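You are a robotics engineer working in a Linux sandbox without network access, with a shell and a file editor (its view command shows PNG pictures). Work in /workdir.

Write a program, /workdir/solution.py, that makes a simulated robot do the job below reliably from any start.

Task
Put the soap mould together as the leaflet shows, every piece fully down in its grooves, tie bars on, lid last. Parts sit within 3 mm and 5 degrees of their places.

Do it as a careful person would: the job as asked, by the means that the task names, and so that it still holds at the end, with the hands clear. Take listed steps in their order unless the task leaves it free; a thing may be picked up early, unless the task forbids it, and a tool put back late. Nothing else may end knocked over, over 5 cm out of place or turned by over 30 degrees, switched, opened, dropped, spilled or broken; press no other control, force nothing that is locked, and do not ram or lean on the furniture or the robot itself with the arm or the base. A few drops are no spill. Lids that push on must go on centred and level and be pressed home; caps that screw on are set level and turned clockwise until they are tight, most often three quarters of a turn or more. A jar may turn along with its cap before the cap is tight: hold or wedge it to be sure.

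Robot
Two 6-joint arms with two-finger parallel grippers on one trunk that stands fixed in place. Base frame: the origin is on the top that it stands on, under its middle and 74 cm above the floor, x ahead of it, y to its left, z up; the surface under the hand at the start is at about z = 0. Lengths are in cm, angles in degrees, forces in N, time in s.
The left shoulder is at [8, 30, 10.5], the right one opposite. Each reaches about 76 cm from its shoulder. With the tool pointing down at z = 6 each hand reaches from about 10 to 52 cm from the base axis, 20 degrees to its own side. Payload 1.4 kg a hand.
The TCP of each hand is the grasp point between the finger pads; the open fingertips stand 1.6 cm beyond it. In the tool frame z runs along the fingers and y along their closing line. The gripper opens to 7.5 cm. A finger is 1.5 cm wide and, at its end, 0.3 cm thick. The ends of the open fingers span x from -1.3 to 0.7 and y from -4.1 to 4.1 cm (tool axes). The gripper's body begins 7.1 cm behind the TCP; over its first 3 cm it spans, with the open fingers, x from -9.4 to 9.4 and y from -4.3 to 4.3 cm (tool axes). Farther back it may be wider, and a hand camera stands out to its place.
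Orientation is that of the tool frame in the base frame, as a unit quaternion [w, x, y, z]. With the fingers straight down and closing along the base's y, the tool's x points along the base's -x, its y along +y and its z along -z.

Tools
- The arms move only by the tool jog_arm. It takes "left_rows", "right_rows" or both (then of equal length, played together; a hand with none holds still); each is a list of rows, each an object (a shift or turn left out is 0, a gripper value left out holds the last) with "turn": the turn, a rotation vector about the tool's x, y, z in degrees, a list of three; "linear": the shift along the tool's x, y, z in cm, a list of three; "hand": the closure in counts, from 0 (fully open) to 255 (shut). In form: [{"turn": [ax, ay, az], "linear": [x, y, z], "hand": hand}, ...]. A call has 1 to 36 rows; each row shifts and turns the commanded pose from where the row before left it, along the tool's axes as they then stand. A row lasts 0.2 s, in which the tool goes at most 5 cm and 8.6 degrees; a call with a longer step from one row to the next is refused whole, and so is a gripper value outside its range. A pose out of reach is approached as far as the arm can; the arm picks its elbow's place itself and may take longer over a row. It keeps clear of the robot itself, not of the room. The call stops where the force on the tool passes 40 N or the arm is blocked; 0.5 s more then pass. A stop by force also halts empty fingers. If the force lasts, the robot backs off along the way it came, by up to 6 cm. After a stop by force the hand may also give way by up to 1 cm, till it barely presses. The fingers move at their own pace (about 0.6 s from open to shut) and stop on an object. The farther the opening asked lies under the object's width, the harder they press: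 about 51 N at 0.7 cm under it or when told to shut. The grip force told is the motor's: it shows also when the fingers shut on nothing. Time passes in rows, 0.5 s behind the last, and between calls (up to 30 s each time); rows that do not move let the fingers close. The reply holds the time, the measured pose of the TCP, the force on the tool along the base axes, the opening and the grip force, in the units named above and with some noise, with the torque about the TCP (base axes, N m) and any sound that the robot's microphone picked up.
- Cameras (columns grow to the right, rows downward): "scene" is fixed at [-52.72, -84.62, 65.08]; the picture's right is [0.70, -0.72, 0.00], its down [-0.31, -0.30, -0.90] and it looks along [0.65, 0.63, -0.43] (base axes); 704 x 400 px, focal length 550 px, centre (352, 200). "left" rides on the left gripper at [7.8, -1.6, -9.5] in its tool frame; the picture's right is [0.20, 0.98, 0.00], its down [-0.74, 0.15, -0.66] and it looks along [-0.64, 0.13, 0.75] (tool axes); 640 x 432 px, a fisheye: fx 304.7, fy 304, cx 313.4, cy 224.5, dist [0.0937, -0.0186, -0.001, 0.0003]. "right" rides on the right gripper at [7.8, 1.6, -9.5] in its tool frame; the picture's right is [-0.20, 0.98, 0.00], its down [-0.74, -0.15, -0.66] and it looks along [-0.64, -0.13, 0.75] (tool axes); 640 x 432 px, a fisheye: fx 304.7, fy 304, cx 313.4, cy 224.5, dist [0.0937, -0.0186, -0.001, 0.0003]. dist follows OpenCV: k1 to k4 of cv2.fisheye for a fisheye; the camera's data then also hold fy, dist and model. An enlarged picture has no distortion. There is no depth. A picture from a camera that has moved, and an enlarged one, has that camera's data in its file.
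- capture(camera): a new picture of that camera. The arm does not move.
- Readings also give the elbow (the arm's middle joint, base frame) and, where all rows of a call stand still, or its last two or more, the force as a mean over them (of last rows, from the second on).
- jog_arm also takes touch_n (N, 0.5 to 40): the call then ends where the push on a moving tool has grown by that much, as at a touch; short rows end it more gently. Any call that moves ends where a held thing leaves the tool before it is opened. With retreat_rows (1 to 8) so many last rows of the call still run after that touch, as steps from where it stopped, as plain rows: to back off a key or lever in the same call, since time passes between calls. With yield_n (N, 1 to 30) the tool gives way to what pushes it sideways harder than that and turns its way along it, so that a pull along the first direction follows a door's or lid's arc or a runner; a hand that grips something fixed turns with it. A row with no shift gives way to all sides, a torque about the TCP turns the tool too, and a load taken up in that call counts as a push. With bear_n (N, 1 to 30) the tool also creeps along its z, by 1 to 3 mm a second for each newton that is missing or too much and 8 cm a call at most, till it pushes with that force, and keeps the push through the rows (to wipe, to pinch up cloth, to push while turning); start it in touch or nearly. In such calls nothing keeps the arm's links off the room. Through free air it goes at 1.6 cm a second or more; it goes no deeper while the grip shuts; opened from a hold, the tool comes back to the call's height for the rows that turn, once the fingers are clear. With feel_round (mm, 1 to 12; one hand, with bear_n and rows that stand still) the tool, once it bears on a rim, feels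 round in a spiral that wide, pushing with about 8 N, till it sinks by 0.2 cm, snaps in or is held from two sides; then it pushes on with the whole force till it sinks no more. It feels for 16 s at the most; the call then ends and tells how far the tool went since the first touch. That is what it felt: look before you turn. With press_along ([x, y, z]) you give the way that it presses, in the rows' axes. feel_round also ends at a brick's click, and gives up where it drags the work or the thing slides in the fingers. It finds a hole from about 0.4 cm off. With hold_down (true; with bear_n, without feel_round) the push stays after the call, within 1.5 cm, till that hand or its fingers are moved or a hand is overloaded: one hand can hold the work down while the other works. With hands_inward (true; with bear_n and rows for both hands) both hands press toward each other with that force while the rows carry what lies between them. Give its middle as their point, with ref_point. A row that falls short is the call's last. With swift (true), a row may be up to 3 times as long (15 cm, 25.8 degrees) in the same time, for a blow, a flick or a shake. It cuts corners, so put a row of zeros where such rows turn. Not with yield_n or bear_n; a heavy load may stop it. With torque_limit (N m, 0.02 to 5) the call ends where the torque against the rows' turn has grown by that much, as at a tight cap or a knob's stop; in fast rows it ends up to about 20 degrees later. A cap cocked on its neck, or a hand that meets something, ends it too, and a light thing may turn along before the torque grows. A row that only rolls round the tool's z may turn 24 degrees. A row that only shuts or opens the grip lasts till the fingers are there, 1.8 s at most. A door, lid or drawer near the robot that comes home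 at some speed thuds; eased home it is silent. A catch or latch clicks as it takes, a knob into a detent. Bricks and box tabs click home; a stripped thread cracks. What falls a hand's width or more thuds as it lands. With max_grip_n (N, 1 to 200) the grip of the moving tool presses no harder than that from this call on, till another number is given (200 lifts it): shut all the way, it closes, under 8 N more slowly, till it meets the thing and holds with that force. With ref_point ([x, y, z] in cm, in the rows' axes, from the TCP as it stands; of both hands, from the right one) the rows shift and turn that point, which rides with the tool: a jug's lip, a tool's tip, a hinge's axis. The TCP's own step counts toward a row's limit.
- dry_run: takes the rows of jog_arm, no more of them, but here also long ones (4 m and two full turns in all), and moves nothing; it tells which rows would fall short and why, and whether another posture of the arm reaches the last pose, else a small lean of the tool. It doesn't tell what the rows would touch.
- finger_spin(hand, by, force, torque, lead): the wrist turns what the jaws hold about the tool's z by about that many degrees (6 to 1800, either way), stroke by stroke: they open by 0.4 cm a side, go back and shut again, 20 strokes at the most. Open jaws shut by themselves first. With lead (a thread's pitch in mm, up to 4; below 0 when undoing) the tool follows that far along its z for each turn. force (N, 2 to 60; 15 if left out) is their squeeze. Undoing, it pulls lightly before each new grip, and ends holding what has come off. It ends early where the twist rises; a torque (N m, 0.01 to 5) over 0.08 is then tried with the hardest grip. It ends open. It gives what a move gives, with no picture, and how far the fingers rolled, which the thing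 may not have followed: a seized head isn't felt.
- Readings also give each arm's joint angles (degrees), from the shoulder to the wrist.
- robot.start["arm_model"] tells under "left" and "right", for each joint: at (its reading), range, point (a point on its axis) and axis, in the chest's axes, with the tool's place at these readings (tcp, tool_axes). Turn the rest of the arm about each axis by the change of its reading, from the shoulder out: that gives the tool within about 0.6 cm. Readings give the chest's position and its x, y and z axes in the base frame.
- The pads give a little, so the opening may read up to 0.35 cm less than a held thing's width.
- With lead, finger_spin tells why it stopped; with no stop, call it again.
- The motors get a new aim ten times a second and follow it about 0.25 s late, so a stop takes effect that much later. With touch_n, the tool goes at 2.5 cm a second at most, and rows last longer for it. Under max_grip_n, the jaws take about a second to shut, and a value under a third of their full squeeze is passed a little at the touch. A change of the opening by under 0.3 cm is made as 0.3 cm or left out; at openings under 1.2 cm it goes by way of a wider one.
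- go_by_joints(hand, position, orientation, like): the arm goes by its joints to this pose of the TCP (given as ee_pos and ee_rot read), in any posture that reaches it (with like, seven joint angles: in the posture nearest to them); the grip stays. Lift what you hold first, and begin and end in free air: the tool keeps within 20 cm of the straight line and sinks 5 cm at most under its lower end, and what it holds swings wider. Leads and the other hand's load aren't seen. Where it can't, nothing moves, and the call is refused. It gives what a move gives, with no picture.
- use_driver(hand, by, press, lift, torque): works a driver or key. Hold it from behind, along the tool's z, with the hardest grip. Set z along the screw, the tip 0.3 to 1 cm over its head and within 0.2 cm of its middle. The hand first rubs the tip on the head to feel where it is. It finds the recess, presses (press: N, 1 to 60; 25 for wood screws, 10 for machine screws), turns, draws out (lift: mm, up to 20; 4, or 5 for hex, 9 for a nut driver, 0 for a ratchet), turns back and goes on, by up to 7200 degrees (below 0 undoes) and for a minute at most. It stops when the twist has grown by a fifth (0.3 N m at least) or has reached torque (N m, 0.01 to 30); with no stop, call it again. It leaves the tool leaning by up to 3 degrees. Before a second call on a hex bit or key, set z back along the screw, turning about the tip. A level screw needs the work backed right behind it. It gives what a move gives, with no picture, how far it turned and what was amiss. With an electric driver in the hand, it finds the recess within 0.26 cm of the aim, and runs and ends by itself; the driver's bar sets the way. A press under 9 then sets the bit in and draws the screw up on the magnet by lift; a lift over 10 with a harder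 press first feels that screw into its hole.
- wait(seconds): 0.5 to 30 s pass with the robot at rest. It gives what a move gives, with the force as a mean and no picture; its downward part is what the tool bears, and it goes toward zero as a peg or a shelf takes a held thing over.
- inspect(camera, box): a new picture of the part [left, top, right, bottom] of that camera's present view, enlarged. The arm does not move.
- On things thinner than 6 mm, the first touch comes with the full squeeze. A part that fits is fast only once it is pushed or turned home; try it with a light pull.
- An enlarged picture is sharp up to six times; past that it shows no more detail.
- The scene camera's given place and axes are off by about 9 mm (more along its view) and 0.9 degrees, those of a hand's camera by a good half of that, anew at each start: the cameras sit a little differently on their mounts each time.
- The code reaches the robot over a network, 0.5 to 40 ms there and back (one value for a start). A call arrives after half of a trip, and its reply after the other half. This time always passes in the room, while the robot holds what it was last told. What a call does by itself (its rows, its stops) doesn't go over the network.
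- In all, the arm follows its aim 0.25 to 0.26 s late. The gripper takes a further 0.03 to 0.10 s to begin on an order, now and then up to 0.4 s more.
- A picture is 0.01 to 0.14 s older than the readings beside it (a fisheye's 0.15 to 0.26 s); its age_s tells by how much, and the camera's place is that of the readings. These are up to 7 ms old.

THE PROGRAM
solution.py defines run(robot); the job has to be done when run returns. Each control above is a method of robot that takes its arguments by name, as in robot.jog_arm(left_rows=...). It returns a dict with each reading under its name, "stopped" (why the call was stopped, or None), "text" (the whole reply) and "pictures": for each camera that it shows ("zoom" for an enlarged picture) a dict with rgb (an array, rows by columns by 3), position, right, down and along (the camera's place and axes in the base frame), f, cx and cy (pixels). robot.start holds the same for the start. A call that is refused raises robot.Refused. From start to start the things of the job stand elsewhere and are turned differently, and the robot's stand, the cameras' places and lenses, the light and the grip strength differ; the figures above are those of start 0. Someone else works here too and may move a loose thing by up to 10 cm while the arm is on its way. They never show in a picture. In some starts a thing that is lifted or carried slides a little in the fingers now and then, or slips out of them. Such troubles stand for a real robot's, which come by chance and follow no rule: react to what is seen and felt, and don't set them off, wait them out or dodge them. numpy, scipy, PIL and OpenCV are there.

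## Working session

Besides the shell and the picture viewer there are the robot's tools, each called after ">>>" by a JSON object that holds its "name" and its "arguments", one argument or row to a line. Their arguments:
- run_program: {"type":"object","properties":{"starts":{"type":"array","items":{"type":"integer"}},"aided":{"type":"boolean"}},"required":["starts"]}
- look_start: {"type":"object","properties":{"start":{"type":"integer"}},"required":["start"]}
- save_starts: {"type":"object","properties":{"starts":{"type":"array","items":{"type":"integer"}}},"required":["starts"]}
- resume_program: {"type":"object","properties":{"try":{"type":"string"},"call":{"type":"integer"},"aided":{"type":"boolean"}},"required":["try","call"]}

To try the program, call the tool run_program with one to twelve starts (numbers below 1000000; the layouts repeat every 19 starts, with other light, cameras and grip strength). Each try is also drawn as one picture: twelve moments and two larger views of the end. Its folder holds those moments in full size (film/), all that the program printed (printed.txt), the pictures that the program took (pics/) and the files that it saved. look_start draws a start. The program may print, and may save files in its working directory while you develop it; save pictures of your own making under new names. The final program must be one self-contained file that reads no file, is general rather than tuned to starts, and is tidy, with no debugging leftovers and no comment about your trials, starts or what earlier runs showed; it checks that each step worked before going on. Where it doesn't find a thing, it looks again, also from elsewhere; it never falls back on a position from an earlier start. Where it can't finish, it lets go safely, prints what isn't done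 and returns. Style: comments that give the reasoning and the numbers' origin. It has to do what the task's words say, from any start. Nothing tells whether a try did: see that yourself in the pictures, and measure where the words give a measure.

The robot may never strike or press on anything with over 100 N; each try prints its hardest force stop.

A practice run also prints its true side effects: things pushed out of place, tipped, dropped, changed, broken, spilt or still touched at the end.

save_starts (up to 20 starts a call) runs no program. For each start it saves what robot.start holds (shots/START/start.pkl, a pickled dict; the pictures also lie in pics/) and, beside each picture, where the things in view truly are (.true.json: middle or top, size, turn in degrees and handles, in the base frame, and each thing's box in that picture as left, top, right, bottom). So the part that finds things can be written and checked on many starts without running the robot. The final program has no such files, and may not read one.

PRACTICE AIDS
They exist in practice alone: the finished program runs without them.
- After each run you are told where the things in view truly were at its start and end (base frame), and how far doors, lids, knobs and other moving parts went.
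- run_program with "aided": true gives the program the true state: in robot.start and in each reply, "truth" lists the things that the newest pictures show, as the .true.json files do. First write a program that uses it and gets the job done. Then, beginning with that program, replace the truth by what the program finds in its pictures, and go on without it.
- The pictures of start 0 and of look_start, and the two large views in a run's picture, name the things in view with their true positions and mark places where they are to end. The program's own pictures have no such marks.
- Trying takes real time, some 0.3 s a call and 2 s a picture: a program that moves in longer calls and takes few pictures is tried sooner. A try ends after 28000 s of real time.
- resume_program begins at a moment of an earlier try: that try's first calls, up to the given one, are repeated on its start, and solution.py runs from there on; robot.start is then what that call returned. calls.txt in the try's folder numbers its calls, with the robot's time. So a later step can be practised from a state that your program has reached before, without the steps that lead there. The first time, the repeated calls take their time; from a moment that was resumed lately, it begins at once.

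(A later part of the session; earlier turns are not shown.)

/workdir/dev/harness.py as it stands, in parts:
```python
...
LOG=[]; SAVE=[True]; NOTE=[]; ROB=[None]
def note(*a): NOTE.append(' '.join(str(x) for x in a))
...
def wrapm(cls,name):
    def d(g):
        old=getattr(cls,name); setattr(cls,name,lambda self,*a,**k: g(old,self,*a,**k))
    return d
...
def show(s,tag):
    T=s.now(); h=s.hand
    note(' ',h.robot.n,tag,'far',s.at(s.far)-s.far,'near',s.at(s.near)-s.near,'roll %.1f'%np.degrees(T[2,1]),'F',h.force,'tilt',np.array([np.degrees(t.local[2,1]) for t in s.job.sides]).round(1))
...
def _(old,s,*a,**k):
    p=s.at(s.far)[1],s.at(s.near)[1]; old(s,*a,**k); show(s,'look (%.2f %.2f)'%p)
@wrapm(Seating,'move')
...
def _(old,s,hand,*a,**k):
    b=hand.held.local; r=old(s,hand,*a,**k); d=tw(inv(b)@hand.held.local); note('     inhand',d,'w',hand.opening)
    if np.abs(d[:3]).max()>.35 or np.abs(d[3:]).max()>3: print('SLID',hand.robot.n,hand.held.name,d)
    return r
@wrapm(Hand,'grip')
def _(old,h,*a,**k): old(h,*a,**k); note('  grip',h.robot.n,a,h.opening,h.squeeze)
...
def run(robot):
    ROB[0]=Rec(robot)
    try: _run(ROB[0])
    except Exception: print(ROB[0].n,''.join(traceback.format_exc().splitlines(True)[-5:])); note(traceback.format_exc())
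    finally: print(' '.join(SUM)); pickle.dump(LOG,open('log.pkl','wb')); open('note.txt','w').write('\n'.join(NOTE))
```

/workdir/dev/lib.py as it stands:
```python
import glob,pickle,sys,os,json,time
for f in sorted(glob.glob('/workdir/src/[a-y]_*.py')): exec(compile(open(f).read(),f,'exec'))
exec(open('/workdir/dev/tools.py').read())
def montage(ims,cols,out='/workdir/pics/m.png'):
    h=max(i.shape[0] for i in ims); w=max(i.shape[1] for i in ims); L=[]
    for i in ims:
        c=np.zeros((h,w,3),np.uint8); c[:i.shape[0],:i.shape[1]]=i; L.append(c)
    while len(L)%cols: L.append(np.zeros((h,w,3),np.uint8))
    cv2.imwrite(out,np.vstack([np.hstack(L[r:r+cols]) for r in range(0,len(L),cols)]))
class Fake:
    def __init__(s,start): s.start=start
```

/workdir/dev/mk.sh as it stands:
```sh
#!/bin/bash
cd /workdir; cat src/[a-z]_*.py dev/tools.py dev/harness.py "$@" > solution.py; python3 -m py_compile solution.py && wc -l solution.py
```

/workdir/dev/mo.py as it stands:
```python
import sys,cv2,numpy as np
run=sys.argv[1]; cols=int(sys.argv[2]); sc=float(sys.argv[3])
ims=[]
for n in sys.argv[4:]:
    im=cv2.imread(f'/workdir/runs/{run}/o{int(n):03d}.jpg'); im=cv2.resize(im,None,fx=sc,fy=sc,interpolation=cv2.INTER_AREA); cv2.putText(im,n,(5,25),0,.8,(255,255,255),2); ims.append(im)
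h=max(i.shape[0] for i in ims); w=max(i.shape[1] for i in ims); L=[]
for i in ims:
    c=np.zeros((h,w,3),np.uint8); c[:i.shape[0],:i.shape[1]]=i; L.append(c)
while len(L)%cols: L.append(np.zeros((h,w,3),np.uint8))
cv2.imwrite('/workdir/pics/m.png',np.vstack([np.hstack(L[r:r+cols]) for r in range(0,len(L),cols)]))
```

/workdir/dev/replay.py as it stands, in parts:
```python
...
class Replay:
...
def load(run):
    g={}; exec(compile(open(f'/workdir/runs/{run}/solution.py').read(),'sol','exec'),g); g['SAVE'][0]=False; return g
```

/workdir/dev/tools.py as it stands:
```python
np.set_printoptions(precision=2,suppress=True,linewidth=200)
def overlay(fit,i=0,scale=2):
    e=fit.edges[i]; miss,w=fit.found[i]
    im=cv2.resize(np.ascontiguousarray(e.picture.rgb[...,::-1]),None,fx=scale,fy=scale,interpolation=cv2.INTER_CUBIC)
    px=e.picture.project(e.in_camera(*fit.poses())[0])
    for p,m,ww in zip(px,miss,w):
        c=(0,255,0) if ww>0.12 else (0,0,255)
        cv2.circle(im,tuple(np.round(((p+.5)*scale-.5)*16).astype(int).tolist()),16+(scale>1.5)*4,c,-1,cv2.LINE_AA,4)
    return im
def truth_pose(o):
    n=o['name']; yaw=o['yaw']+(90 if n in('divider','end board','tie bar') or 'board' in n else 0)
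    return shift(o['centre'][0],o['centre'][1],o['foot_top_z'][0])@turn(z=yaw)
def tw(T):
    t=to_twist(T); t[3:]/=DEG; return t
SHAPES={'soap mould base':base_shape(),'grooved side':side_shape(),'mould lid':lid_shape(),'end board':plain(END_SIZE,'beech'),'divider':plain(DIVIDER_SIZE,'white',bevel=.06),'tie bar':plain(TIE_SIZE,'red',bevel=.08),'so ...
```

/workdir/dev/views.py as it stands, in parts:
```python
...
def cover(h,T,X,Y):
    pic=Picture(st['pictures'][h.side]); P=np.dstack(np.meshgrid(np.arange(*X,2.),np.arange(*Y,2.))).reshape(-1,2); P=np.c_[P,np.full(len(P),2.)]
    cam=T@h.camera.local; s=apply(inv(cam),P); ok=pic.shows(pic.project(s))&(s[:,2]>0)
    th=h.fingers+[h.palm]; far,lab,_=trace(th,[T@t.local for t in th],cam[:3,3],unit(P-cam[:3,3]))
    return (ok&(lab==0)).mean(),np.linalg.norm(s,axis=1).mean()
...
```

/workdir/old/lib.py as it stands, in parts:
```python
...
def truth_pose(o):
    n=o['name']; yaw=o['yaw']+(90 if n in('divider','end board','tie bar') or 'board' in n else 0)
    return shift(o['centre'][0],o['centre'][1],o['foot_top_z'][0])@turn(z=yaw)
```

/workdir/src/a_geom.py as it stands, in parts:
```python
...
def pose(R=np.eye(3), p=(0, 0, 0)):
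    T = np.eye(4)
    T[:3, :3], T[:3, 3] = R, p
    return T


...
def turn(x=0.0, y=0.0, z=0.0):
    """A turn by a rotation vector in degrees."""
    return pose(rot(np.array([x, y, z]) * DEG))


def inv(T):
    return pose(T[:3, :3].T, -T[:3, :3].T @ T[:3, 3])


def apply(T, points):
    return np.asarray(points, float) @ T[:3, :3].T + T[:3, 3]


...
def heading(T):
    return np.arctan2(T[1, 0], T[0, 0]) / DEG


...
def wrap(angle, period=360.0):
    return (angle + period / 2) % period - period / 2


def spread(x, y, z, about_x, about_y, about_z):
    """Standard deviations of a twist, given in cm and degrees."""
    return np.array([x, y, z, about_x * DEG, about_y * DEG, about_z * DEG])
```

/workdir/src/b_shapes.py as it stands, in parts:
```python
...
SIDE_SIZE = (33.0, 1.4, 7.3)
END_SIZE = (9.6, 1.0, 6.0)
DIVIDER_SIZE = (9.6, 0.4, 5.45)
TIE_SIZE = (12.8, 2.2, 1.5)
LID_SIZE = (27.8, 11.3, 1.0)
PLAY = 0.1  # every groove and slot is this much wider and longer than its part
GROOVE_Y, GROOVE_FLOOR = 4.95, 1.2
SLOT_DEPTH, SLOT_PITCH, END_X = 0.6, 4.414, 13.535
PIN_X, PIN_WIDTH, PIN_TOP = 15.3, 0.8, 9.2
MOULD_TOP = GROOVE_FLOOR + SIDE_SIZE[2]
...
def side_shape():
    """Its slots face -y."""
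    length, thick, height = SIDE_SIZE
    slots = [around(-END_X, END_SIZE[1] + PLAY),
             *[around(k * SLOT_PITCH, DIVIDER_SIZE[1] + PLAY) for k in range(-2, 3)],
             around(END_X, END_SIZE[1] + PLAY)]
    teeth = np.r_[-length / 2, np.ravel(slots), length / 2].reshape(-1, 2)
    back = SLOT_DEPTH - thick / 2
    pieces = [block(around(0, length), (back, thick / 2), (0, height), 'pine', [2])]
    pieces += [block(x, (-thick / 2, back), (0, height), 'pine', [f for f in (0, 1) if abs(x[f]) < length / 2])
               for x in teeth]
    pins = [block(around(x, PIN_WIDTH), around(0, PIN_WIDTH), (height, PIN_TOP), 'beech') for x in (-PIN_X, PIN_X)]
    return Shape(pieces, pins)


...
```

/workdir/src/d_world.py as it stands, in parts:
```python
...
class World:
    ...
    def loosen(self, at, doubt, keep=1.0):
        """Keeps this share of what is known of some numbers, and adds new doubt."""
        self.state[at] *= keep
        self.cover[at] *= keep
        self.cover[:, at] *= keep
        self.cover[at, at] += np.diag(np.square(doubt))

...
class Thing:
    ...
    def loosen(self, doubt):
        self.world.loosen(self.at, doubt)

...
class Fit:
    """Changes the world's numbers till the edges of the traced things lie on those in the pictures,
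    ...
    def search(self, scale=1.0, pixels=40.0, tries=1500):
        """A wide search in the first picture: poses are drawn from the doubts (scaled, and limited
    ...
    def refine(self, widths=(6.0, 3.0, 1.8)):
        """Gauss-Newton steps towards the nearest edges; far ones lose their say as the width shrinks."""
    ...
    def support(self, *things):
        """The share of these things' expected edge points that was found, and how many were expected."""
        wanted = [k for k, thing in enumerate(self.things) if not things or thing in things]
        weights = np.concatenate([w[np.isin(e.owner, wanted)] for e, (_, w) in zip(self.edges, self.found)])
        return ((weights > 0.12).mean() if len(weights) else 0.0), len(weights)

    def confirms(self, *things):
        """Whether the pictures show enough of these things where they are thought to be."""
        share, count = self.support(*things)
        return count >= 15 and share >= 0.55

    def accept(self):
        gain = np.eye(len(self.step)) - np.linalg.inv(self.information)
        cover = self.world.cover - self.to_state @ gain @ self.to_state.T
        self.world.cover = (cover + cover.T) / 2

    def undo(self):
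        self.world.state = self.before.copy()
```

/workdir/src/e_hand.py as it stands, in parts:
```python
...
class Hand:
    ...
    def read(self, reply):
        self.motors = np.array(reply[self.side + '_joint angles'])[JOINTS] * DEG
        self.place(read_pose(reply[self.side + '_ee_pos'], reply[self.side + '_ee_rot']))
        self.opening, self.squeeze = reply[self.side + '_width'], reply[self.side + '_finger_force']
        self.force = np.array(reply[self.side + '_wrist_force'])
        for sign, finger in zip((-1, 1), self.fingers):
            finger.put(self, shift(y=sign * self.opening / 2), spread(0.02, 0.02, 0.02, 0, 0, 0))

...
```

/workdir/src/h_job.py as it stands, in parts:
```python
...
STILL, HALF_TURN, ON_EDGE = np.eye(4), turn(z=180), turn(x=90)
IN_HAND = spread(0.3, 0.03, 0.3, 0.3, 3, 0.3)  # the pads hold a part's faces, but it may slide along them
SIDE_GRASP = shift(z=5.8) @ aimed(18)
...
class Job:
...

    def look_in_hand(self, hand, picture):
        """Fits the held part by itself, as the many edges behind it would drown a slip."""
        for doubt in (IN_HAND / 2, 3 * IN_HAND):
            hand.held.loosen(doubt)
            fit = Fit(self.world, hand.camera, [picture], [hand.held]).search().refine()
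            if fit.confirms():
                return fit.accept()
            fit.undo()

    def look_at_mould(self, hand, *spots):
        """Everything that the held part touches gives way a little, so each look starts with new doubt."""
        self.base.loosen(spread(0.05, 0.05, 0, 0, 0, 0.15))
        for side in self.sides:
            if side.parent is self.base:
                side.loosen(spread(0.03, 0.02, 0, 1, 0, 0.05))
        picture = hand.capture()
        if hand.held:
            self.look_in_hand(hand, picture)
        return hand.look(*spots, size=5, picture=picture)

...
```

View /workdir/pics/m.png

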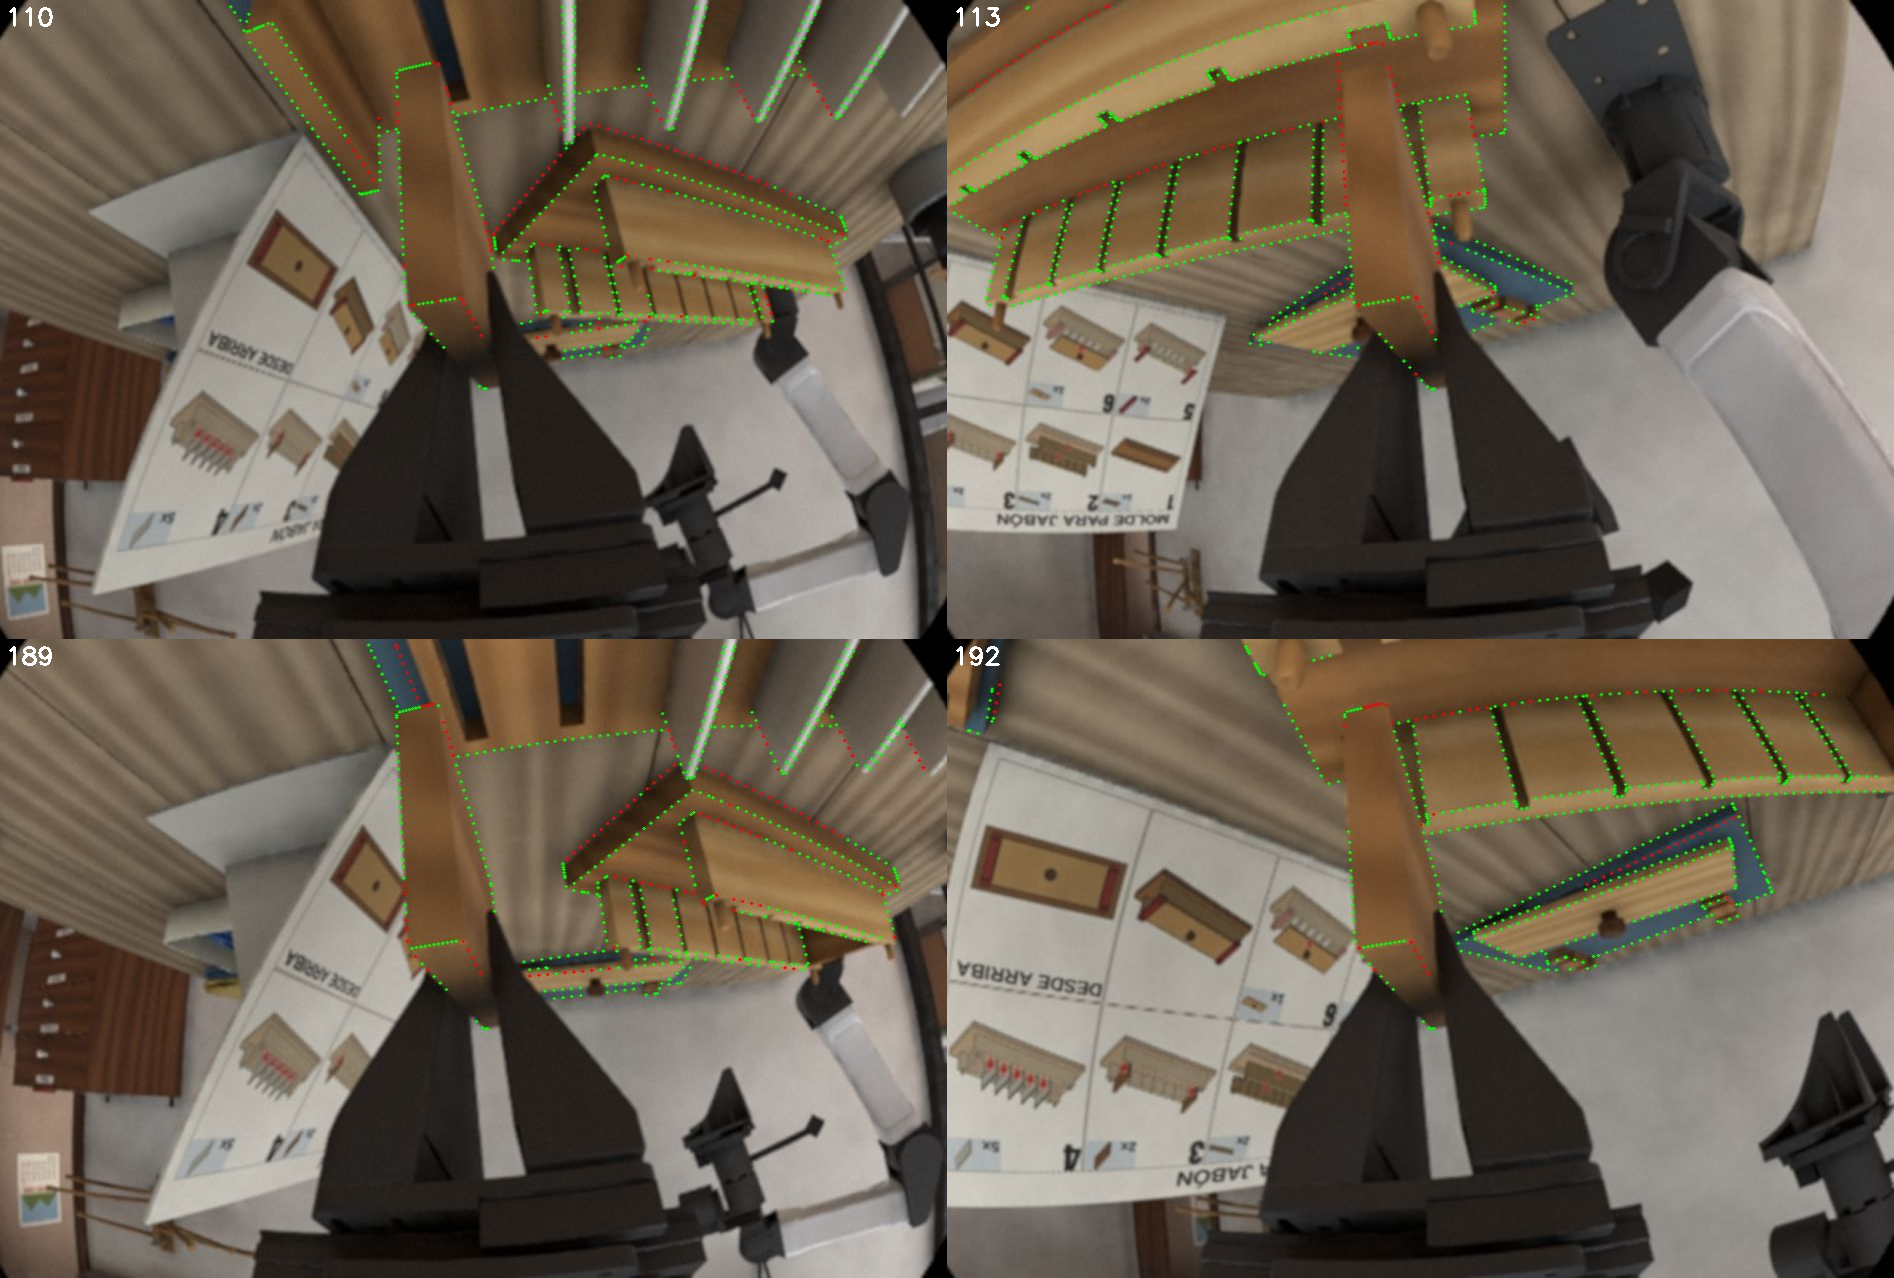

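```bash
cd /workdir; cat > dev/tr.py <<'E'
exec(open('/workdir/dev/lib.py').read())
L=pickle.load(open(f'/workdir/runs/{sys.argv[1]}/log.pkl','rb'))
lo,hi=int(sys.argv[2]),int(sys.argv[3]); base=None
for i,(n,a,r) in enumerate(L):
    if n=='capture' and 'truth' in r:
        for o in r['truth']:
            if o['name']=='soap mould base': base=o
        if lo<=i<=hi:
            B=inv(truth_pose(base))
            print(i,[(o['name'][:3],apply(B,o['centre']).round(2).tolist(),o['size']) for o in r['truth'] if o['name'] in('end board','grooved side','divider','tie bar','mould lid') and abs(apply(B,o['centre'])[1])<float(sys.argv[4])])
print(base)
E
python3 dev/tr.py 013_start22 110 292 9
```

```text
110 [('gro', [-0.07, 4.97, 5.8], [33.0, 1.4, 9.2]), ('gro', [-0.01, -5.02, 5.8], [33.0, 1.4, 9.2])]
113 [('gro', [-0.07, 4.97, 5.8], [33.0, 1.4, 9.2]), ('gro', [-0.01, -5.02, 5.8], [33.0, 1.4, 9.2]), ('end', [-13.74, -1.02, 14.1], [1.0, 9.6, 6.0])]
115 [('gro', [-0.07, 4.97, 5.8], [33.0, 1.4, 9.2]), ('gro', [-0.01, -5.02, 5.8], [33.0, 1.4, 9.2]), ('end', [-13.43, 0.8, 12.5], [1.0, 9.6, 6.0])]
122 [('gro', [-0.07, 4.97, 5.8], [33.0, 1.4, 9.2]), ('gro', [-0.01, -5.02, 5.8], [33.0, 1.4, 9.2]), ('end', [-13.5, 0.52, 12.4], [1.0, 9.6, 6.0])]
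131 [('gro', [-0.07, 4.97, 5.8], [33.0, 1.4, 9.2]), ('gro', [-0.01, -5.02, 5.8], [33.0, 1.4, 9.2]), ('end', [-13.46, 0.66, 12.5], [1.0, 9.6, 6.0])]
135 [('gro', [-0.12, 5.06, 5.8], [33.0, 1.4, 9.2]), ('gro', [-0.01, -5.02, 5.8], [33.0, 1.4, 9.2]), ('end', [-13.5, 0.52, 10.7], [1.0, 9.6, 6.0])]
137 [('gro', [-0.09, 5.2, 5.8], [33.0, 1.4, 9.2]), ('gro', [-0.01, -5.02, 5.8], [33.0, 1.4, 9.2]), ('end', [-13.43, 0.8, 10.9], [1.0, 9.6, 6.0])]
145 [('gro', [-0.0, 5.25, 5.8], [33.0, 1.4, 9.2]), ('gro', [-0.01, -5.02, 5.8], [33.0, 1.4, 9.2]), ('end', [-13.48, 0.88, 10.9], [1.0, 9.6, 6.0])]
153 [('gro', [-0.05, 5.33, 5.8], [33.0, 1.4, 9.2]), ('gro', [-0.01, -5.02, 5.8], [33.0, 1.4, 9.2]), ('end', [-13.45, 1.02, 10.8], [1.0, 9.6, 6.0])]
161 [('gro', [0.05, 5.16, 5.8], [33.0, 1.4, 9.2]), ('gro', [-0.01, -5.02, 5.8], [33.0, 1.4, 9.2]), ('end', [-13.39, 0.93, 10.9], [1.0, 9.6, 6.0])]
170 [('gro', [0.05, 5.16, 5.8], [33.0, 1.4, 9.2]), ('gro', [-0.01, -5.02, 5.8], [33.0, 1.4, 9.2]), ('end', [-13.38, 0.71, 9.5], [1.0, 9.6, 6.0])]
173 [('gro', [0.05, 5.16, 5.8], [33.0, 1.4, 9.2]), ('gro', [-0.01, -5.02, 5.8], [33.0, 1.4, 9.2]), ('end', [-13.43, 0.21, 5.6], [1.0, 9.6, 6.0])]
177 [('gro', [0.07, 4.94, 5.8], [33.0, 1.4, 9.2]), ('gro', [-0.01, -5.02, 5.8], [33.0, 1.4, 9.2]), ('end', [-13.46, 0.08, 5.6], [1.0, 9.6, 6.0])]
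180 [('gro', [0.07, 4.94, 5.8], [33.0, 1.4, 9.2]), ('gro', [-0.01, -5.02, 5.8], [33.0, 1.4, 9.2]), ('end', [-13.46, 0.08, 5.6], [1.0, 9.6, 6.0])]
182 [('gro', [0.07, 4.94, 5.8], [33.0, 1.4, 9.2]), ('gro', [-0.01, -5.02, 5.8], [33.0, 1.4, 9.2]), ('end', [-13.46, 0.08, 5.6], [1.0, 9.6, 6.0])]
184 [('gro', [0.07, 4.94, 5.8], [33.0, 1.4, 9.2]), ('gro', [-0.01, -5.02, 5.8], [33.0, 1.4, 9.2]), ('end', [-13.46, 0.08, 5.6], [1.0, 9.6, 6.0])]
189 [('gro', [0.07, 4.94, 5.8], [33.0, 1.4, 9.2]), ('gro', [-0.01, -5.02, 5.8], [33.0, 1.4, 9.2]), ('end', [-13.46, 0.08, 5.6], [1.0, 9.6, 6.0])]
192 [('gro', [0.07, 4.94, 5.8], [33.0, 1.4, 9.2]), ('gro', [-0.01, -5.02, 5.8], [33.0, 1.4, 9.2]), ('end', [13.51, -0.16, 14.6], [1.0, 9.6, 6.0]), ('end', [-13.46, 0.08, 5.6], [1.0, 9.6, 6.0])]
194 [('gro', [0.07, 4.94, 5.8], [33.0, 1.4, 9.2]), ('gro', [-0.01, -5.02, 5.8], [33.0, 1.4, 9.2]), ('end', [13.69, -0.06, 13.0], [1.0, 9.6, 6.0]), ('end', [-13.46, 0.08, 5.6], [1.0, 9.6, 6.0])]
201 [('gro', [0.07, 4.94, 5.8], [33.0, 1.4, 9.2]), ('gro', [-0.01, -5.02, 5.8], [33.0, 1.4, 9.2]), ('end', [13.51, 0.42, 12.5], [1.0, 9.6, 6.0]), ('end', [-13.46, 0.08, 5.6], [1.0, 9.6, 6.0])]
210 [('gro', [0.07, 4.94, 5.8], [33.0, 1.4, 9.2]), ('gro', [-0.01, -5.02, 5.8], [33.0, 1.4, 9.2]), ('end', [13.57, 0.33, 12.7], [1.0, 9.6, 6.0]), ('end', [-13.46, 0.08, 5.6], [1.0, 9.6, 6.0])]
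218 [('gro', [0.07, 4.94, 5.8], [33.0, 1.4, 9.2]), ('gro', [-0.01, -5.02, 5.8], [33.0, 1.4, 9.2]), ('end', [13.55, 0.56, 12.7], [1.0, 9.6, 6.0]), ('end', [-13.46, 0.08, 5.6], [1.0, 9.6, 6.0])]
226 [('gro', [0.05, 5.16, 5.8], [33.0, 1.4, 9.2]), ('gro', [-0.01, -5.02, 5.8], [33.0, 1.4, 9.2]), ('end', [13.63, 2.36, 11.9], [1.0, 9.6, 6.0]), ('end', [-13.46, 0.08, 5.6], [1.0, 9.6, 6.0])]
228 [('gro', [0.03, 4.8, 5.8], [33.0, 1.4, 9.2]), ('gro', [-0.01, -5.02, 5.8], [33.0, 1.4, 9.2]), ('end', [13.63, 1.19, 12.7], [1.0, 9.6, 6.0]), ('end', [-13.55, 0.03, 5.6], [1.0, 9.6, 6.0])]
236 [('gro', [0.07, 4.94, 5.8], [33.0, 1.4, 9.2]), ('gro', [-0.01, -5.02, 5.8], [33.0, 1.4, 9.2]), ('end', [13.57, 0.33, 12.1], [1.0, 9.6, 6.0]), ('end', [-13.5, -0.06, 5.6], [1.0, 9.6, 6.0])]
241 [('gro', [0.07, 4.94, 5.8], [33.0, 1.4, 9.2]), ('gro', [-0.01, -5.02, 5.8], [33.0, 1.4, 9.2]), ('end', [13.51, 0.42, 12.1], [1.0, 9.6, 6.0]), ('end', [-13.5, -0.06, 5.6], [1.0, 9.6, 6.0])]
245 [('gro', [0.07, 4.94, 5.8], [33.0, 1.4, 9.2]), ('gro', [-0.01, -5.02, 5.8], [33.0, 1.4, 9.2]), ('end', [13.53, 0.2, 10.2], [1.0, 9.6, 6.0]), ('end', [-13.5, -0.06, 5.6], [1.0, 9.6, 6.0])]
247 [('gro', [0.1, 5.08, 5.8], [33.0, 1.4, 9.2]), ('gro', [-0.01, -5.02, 5.8], [33.0, 1.4, 9.2]), ('end', [13.69, 0.52, 10.5], [1.0, 9.6, 6.0]), ('end', [-13.5, -0.06, 5.6], [1.0, 9.6, 6.0])]
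253 [('gro', [0.13, 5.21, 5.8], [33.0, 1.4, 9.2]), ('gro', [-0.01, -5.02, 5.8], [33.0, 1.4, 9.2]), ('end', [13.67, 0.75, 10.4], [1.0, 9.6, 6.0]), ('end', [-13.5, -0.06, 5.6], [1.0, 9.6, 6.0])]
261 [('gro', [0.13, 5.21, 5.8], [33.0, 1.4, 9.2]), ('gro', [-0.01, -5.02, 5.8], [33.0, 1.4, 9.2]), ('end', [13.63, 0.61, 10.3], [1.0, 9.6, 6.0]), ('end', [-13.5, -0.06, 5.6], [1.0, 9.6, 6.0])]
268 [('gro', [0.13, 5.21, 5.8], [33.0, 1.4, 9.2]), ('gro', [-0.01, -5.02, 5.8], [33.0, 1.4, 9.2]), ('end', [13.67, 0.75, 10.3], [1.0, 9.6, 6.0]), ('end', [-13.5, -0.06, 5.6], [1.0, 9.6, 6.0])]
277 [('gro', [0.05, 5.16, 5.8], [33.0, 1.4, 9.2]), ('gro', [-0.01, -5.02, 5.8], [33.0, 1.4, 9.2]), ('end', [13.51, 0.42, 9.2], [1.0, 9.6, 6.0]), ('end', [-13.5, -0.06, 5.6], [1.0, 9.6, 6.0])]
280 [('gro', [0.13, 5.21, 5.8], [33.0, 1.4, 9.2]), ('gro', [-0.01, -5.02, 5.8], [33.0, 1.4, 9.2]), ('end', [13.57, 0.33, 6.6], [1.0, 9.6, 6.0]), ('end', [-13.5, -0.06, 5.6], [1.0, 9.6, 6.0])]
283 [('gro', [0.13, 5.21, 5.8], [33.0, 1.4, 9.2]), ('gro', [0.07, -4.97, 5.8], [33.0, 1.4, 9.2]), ('end', [13.62, 0.25, 6.6], [1.0, 9.6, 6.0]), ('end', [-13.5, -0.06, 5.6], [1.0, 9.6, 6.0])]
286 [('gro', [0.13, 5.21, 5.8], [33.0, 1.4, 9.2]), ('gro', [-0.01, -5.02, 5.8], [33.0, 1.4, 9.2]), ('end', [13.58, 0.11, 6.0], [1.0, 9.6, 6.0]), ('end', [-13.5, -0.06, 5.6], [1.0, 9.6, 6.0])]
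290 [('gro', [1.11, 8.25, 12.3], [33.0, 1.4, 9.2]), ('gro', [0.07, -4.97, 5.8], [33.0, 1.4, 9.2]), ('end', [13.99, 0.01, 13.2], [1.0, 9.6, 6.0]), ('end', [-13.36, 1.07, 5.6], [1.0, 9.6, 6.0])]
292 [('gro', [0.07, -4.97, 5.8], [33.0, 1.4, 9.2]), ('end', [14.22, 0.61, 12.2], [1.0, 9.6, 6.0]), ('end', [-13.36, 1.07, 5.6], [1.0, 9.6, 6.0])]
{'name': 'soap mould base', 'centre': [25.8, 6.9, 1.3], 'size': [37.0, 15.0, 2.6], 'yaw': -31.0, 'tilt': 0, 'foot_top_z': [0.0, 2.6]}
```

```bash
cd /workdir; df -h . | tail -1; du -sh runs; ls runs; cat >> dev/tools.py <<'E'
def snapshot(job):
    w=job.world; nodes=[None,job.left,job.right,job.left.camera,job.right.camera]+w.things
    ix=lambda t:[i for i,n in enumerate(nodes) if n is t][0]
    return dict(state=w.state.copy(),cover=w.cover.copy(),things=[(ix(t.parent),t.rest) for t in nodes[3:]],
      hands=[dict({k:np.copy(getattr(h,k)) for k in('reading','command','joints','motors','load','bias','force')},opening=h.opening,width=h.width,held=ix(h.held)) for h in nodes[1:3]])
def restore(job,S):
    w=job.world; nodes=[None,job.left,job.right,job.left.camera,job.right.camera]+w.things
    w.state=S['state'].copy(); w.cover=S['cover'].copy()
    for t,(p,r) in zip(nodes[3:],S['things']): t.parent,t.rest=nodes[p],r
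    for h,d in zip(nodes[1:3],S['hands']):
        for k,v in d.items(): setattr(h,k,nodes[v] if k=='held' else np.copy(v) if isinstance(v,np.ndarray) else v)
E
cat > dev/snap.py <<'E'
# replays a run with its own code and keeps the world's state at each capture
import sys; sys.path.insert(0,'/workdir/dev')
from replay import *
run=sys.argv[1]; g=load(run); exec(open('/workdir/dev/tools.py').read(),g)
R=Replay(run); J=[]; S={}
oi=g['Job'].__init__
def init(s,r): oi(s,r); J.append(s)
g['Job'].__init__=init
oc=g['Hand'].capture
def cap(h):
    p=oc(h); S[R.n]=g['snapshot'](J[0]); return p
g['Hand'].capture=cap
g['ROB'][0]=g['Rec'](R)
try: g['_run'](g['ROB'][0])
except (Done,Exception) as e: print('end',R.n,repr(e))
pickle.dump(S,open(R.dir+'/snaps.pkl','wb')); print(len(S))
E
time python3 dev/snap.py 013_start22 | tail -3; grep -h "grip" runs/*/note.txt runs/*/printed.txt 2>/dev/null | head -20
```

```text
/dev/vda        252G  2.2G   79G   3% /
759M	runs
002_start9
003_start9
004_start5
005_start9
006_start13
006_start14
007_start5
008_start1
008_start14
009_start3
010_start3
011_start21
011_start24
011_start27
011_start29
011_start30
011_start34
012_start22
013_start22
end 79 AssertionError((79, 'capture', 'jog_arm'))
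27
  grip 22 (0,) 1.36 57.4
  grip 50 (3.5600000000000005,) 3.56 0.0
  grip 62 (0,) 1.36 57.6
  grip 96 (3.5600000000000005,) 3.56 0.0
  grip 107 (0,) 0.91 58.0
  grip 175 (2.71,) 2.7 0.1
  grip 186 (0,) 0.91 58.3
grip 1.78 59.4
grip 1.79 56.2
grip 1.8 57.7
grip 1.37 58.2 [-0.19  0.02 -0.01 -0.19 -0.24  0.12]
grip 1.37 57.9 [-0.16 -0.07  0.08 -0.08 -0.05  0.04]
grip 1.8 57.6
grip 1.37 58.8 [0.17 0.02 0.25 0.37 0.51 0.33]
grip 1.37 58.1 [ 0.01 -0.08  0.23  0.14 -0.1   0.04]
grip 0.91 58.0 [ 0.01 -0.09 -0.01 -0.04  0.02 -0.2 ]
grip 0.91 57.7 [ 0.21 -0.13  0.28  0.34  0.14 -0.19]
grip 0.29 57.9 [-0.01 -0.19  0.05  0.45  0.05 -0.65]
grip 0.29 57.8 [-0.11 -0.12 -0.11  0.34 -0.22 -0.01]
grip 0.29 58.5 [ 0.06 -0.11 -0.05  0.56 -0.18 -0.  ]
real	0m12.505s
user	0m23.611s
sys	0m0.132s
```

```bash
cd /workdir; python3 - <<'E'
import re
p='src/b_shapes.py'; s=open(p).read()
s=s.replace("END_SIZE = (9.6, 1.0, 6.0)","END_SIZE = (9.6, 0.95, 6.0)").replace("DIVIDER_SIZE = (9.6, 0.4, 5.45)","DIVIDER_SIZE = (9.6, 0.35, 5.45)")
s=s.replace("PLAY = 0.1  # every groove and slot is this much wider and longer than its part\n","PLAY = 0.1  # a groove is this much wider and longer than its side\n")
s=s.replace("SLOT_DEPTH, SLOT_PITCH, END_X = 0.6, 4.414, 13.535","SLOT_DEPTH, SLOT_PITCH, END_X = 0.6, 4.414, 13.535\nEND_SLOT, DIVIDER_SLOT = 1.1, 0.5")
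s=s.replace("END_SIZE[1] + PLAY","END_SLOT").replace("DIVIDER_SIZE[1] + PLAY","DIVIDER_SLOT")
open(p,'w').write(s)
p='src/h_job.py'; s=open(p).read()
a=s.index("    def look_in_hand"); b=s.index("    def look_at_mould")
s=s[:a]+'''    def look_in_hand(self, hand, picture):
        """A held part is taken to sit as before, unless another pose fits the picture clearly better.
        It is fitted by itself, as the many edges behind it would drown a slip."""
        part, cover = hand.held, self.world.cover.copy()
        fit = Fit(self.world, hand.camera, [picture], [part]).refine((3.0, 1.8))
        before = np.prod(fit.support())
        fit.undo()
        part.loosen(IN_HAND)
        fit = Fit(self.world, hand.camera, [picture], [part]).search().refine()
        if fit.confirms() and np.prod(fit.support()) > 1.25 * before + 5:
            return fit.accept()
        fit.undo()
        self.world.cover = cover

'''+s[b:]
s=s.replace("IN_HAND = spread(0.3, 0.03, 0.3, 0.3, 3, 0.3)","IN_HAND = spread(0.6, 0.03, 0.6, 0.3, 6, 0.3)")
open(p,'w').write(s)
p='dev/harness.py'; s=open(p).read()
s=s.replace("@wrapm(Hand,'grip')","""SNAP={}; JOB=[None]
@wrapm(Job,'__init__')
def _(old,s,*a,**k): old(s,*a,**k); JOB[0]=s
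@wrapm(Hand,'capture')
def _(old,h,*a,**k):
    p=old(h,*a,**k); SNAP[h.robot.n]=snapshot(JOB[0]); return p
def truth_note(job,part):
    tr=ROB[0].truth
    if not tr: return ''
    for o in tr:
        if o['name']=='soap mould base': TB[0]=o
    nm={'side':'grooved side','lid':'mould lid'}.get(part.name,part.name); c=apply(part.pose,(part.shape.bounds[0]+part.shape.bounds[1])/2)
    os_=[o for o in tr if o['name']==nm]
    if not os_ or not TB[0]: return ''
    o=min(os_,key=lambda o:np.linalg.norm(o['centre']-c)); B=truth_pose(TB[0])
    if abs(wrap(heading(B)-heading(job.base.pose)))>90: B=B@turn(z=180)
    return 'ERR %s tilt %s/%.0f'%(apply(inv(job.base.pose),c)-apply(inv(B),o['centre']),o['tilt'],np.degrees(np.arccos(min(1,part.pose[2,2]))))
TB=[None]
@wrapm(Hand,'grip')""")
s=s.replace("old(s,*a,**k); show(s,'look (%.2f %.2f)'%p)","old(s,*a,**k); show(s,'look (%.2f %.2f)'%p); NOTE[-1]+=' '+truth_note(s.job,s.part)")
s=s.replace("note('     inhand',d,'w',hand.opening)\n","\n    if np.abs(d).max()>0: note('     inhand',d,'w',hand.opening)\n").replace("d=tw(inv(b)@hand.held.local); \n","d=tw(inv(b)@hand.held.local).round(3)\n")
s=s.replace("pickle.dump(LOG,open('log.pkl','wb'));","pickle.dump(LOG,open('log.pkl','wb')); pickle.dump(SNAP,open('snaps.pkl','wb'));")
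open(p,'w').write(s)
E
grep -n "PLAY" src/*.py; dev/mk.sh
```

```text
src/b_shapes.py:11:PLAY = 0.1  # a groove is this much wider and longer than its side
src/b_shapes.py:105:    rise, half = (GROOVE_FLOOR, height), (SIDE_SIZE[0] + PLAY) / 2
src/b_shapes.py:106:    inner, outer = around(GROOVE_Y, SIDE_SIZE[1] + PLAY)
src/h_job.py:252:            rim = (GROOVE_Y + (SIDE_SIZE[1] + PLAY) / 2 + BASE_SIZE[1] / 2) / 2
1594 solution.py
```

>>> {"name": "run_program", "arguments": {
  "starts": [22],
  "aided": true
}}

```text
start 22: the program ran to its end; ended at 153 s after 106 calls; force stops 0; side effects: none; picture: runs/014_start22/film.png
truly, at the start (base frame, cm): soap mould base middle [25.8, 6.7, 1.3], turned -31.0 degrees; grooved side middle [39.3, 54.1, 6.0], turned 8.0 degrees; grooved side middle [40.1, 48.6, 6.0], turned -172.0 degrees; mould lid middle [40.3, 37.6, 3.4], turned -1.0 degrees; end board middle [50.0, -20.7, 4.4], turned 1.0 degrees; end board middle [45.4, -20.8, 4.4], turned 1.0 degrees; divider middle [40.8, -20.9, 4.2], turned 1.0 degrees; divider middle [36.2, -21.0, 4.2], turned 1.0 degrees; divider middle [31.6, -21.1, 4.2], turned 1.0 degrees; divider middle [27.0, -21.2, 4.2], turned 1.0 degrees; divider middle [22.4, -21.3, 4.2], turned 1.0 degrees; tie bar middle [26.2, -38.3, 2.0], turned 41.0 degrees; tie bar middle [42.1, -35.5, 2.2], turned -120.0 degrees; soap mould dividers board middle [36.1, -26.0, 1.5], turned -89.0 degrees; soap mould sides board middle [40.7, 44.2, 1.5], turned -82.0 degrees; leaflet middle [64.5, 7.0, 13.3], turned -90.0 degrees
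truly, at the end (base frame, cm): soap mould base middle [25.8, 6.7, 1.3], turned -31.0 degrees; grooved side middle [28.3, 10.9, 5.8], turned -31.0 degrees; grooved side middle [23.2, 2.4, 5.8], turned 149.0 degrees; mould lid middle [40.3, 37.6, 3.4], turned -1.0 degrees; end board middle [50.0, -20.7, 4.4], turned 1.0 degrees; end board middle [45.4, -20.8, 4.4], turned 1.0 degrees; divider middle [40.8, -20.9, 4.2], turned 1.0 degrees; divider middle [36.2, -21.0, 4.2], turned 1.0 degrees; divider middle [31.6, -21.1, 4.2], turned 1.0 degrees; divider middle [27.0, -21.2, 4.2], turned 1.0 degrees; divider middle [22.4, -21.3, 4.2], turned 1.0 degrees; tie bar middle [26.2, -38.3, 2.0], turned 41.0 degrees; tie bar middle [42.1, -35.5, 2.2], turned -120.0 degrees; soap mould dividers board middle [36.1, -26.0, 1.5], turned -89.0 degrees; soap mould sides board middle [40.7, 44.2, 1.5], turned -82.0 degrees
FIND 82 rack
FIND 88 rack
FIND 95 rack
FIND 103 rack
106   File "solution.py", line 1277, in take
    grasp = self.grasp(hand, part, choose, width, spare)
  File "solution.py", line 1274, in grasp
    raise Trouble(f'the {thing.name} could not be gripped')
<run_path>.Trouble: the end board could not be gripped

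B(25,6,-32) s1 s1
```

```bash
cd /workdir; sed -n '/===== end board/,$p' runs/014_start22/note.txt | cut -c1-170 | head -30; ls runs/014_start22/o*.jpg | tail -14 | tr '\n' ' '; python3 dev/mo.py 014_start22 2 0.8 $(ls runs/014_start22/o*.jpg | sed 's/.*o0*//;s/.jpg//' | awk '$1>76' | head -4)
```

```text
===== end board 77
     look 80 right 0.81 699 inn [ 0.03 -0.3  -0.16  0.05 -0.47  0.11] chi 5.8 
     look 82 right 0.80 653 inn [ 0.07 -0.14  0.24  0.16  0.37  0.1 ] chi 8.0 
  approach 82 end board False [-1.65  0.26 -2.62 -0.24  0.18  0.12] grasp [0. 0. 5.] 180
FIND 82 rack
     look 85 right 0.81 297 inn [ 0.15 -0.16  0.07 -0.15  0.06 -0.05] chi 3.8 
  discover 85 rack True [ 34.55 -26.65   0.  ] 0 [-0.  0.  1.]
     look 88 right 0.78 715 inn [ 0.1  -0.05 -0.03  0.1   0.08  0.08] chi 3.7 
  approach 88 end board False [-4.14  0.27 -6.57 -0.24  0.09  0.06] grasp [0. 0. 5.] 180
FIND 88 rack
     look 90 right 0.80 290 inn [ 0.06 -0.08 -0.02 -0.1   0.07 -0.04] chi 2.0 
  discover 90 rack True [ 34.51 -26.64   0.  ] 0 [-0.  0.  1.]
     look 93 right 0.80 708 inn [ 0.12 -0.06 -0.03  0.11  0.07  0.16] chi 3.2 
     look 95 right 0.79 660 inn [-0.04 -0.01  0.06  0.02  0.18  0.03] chi 2.5 
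  approach 95 end board False [-1.78 -0.07 -2.76 -0.3   0.12  0.43] grasp [0. 0. 5.] 180
FIND 95 rack
     look 98 right 0.81 295 inn [ 0.06 -0.07 -0.01 -0.13  0.15 -0.09] chi 2.1 
  discover 98 rack True [ 34.47 -26.64  -0.  ] -1 [0. 0. 1.]
     look 101 right 0.80 713 inn [ 0.07 -0.05 -0.08  0.04  0.07  0.1 ] chi 2.8 
     look 103 right 0.80 676 inn [ 0.01  0.01 -0.06  0.07  0.05  0.1 ] chi 2.3 
  approach 103 end board False [-1.76  0.12 -2.88 -0.25  0.22  0.22] grasp [0. 0. 5.] 180
FIND 103 rack
     look 106 right 0.82 298 inn [ 0.05 -0.05  0.02 -0.13  0.05 -0.02] chi 1.5 
  discover 106 rack True [ 34.43 -26.63  -0.  ] -1 [0. 0. 1.]
  placed [('s', 0.01, 0.05, 0.05, 0.19, -0.1, 0.22)]
Traceback (most recent call last):
  File "solution.py", line 1592, in run
    try: _run(ROB[0])
         ~~~~^^^^^^^^
  File "solution.py", line 1474, in run
runs/014_start22/o070.jpg runs/014_start22/o072.jpg runs/014_start22/o076.jpg runs/014_start22/o080.jpg runs/014_start22/o082.jpg runs/014_start22/o085.jpg runs/014_start22/o088.jpg runs/014_start22/o090.jpg runs/014_start22/o093.jpg runs/014_start22/o095.jpg runs/014_start22/o098.jpg runs/014_start22/o101.jpg runs/014_start22/o103.jpg runs/014_start22/o106.jpg 
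```

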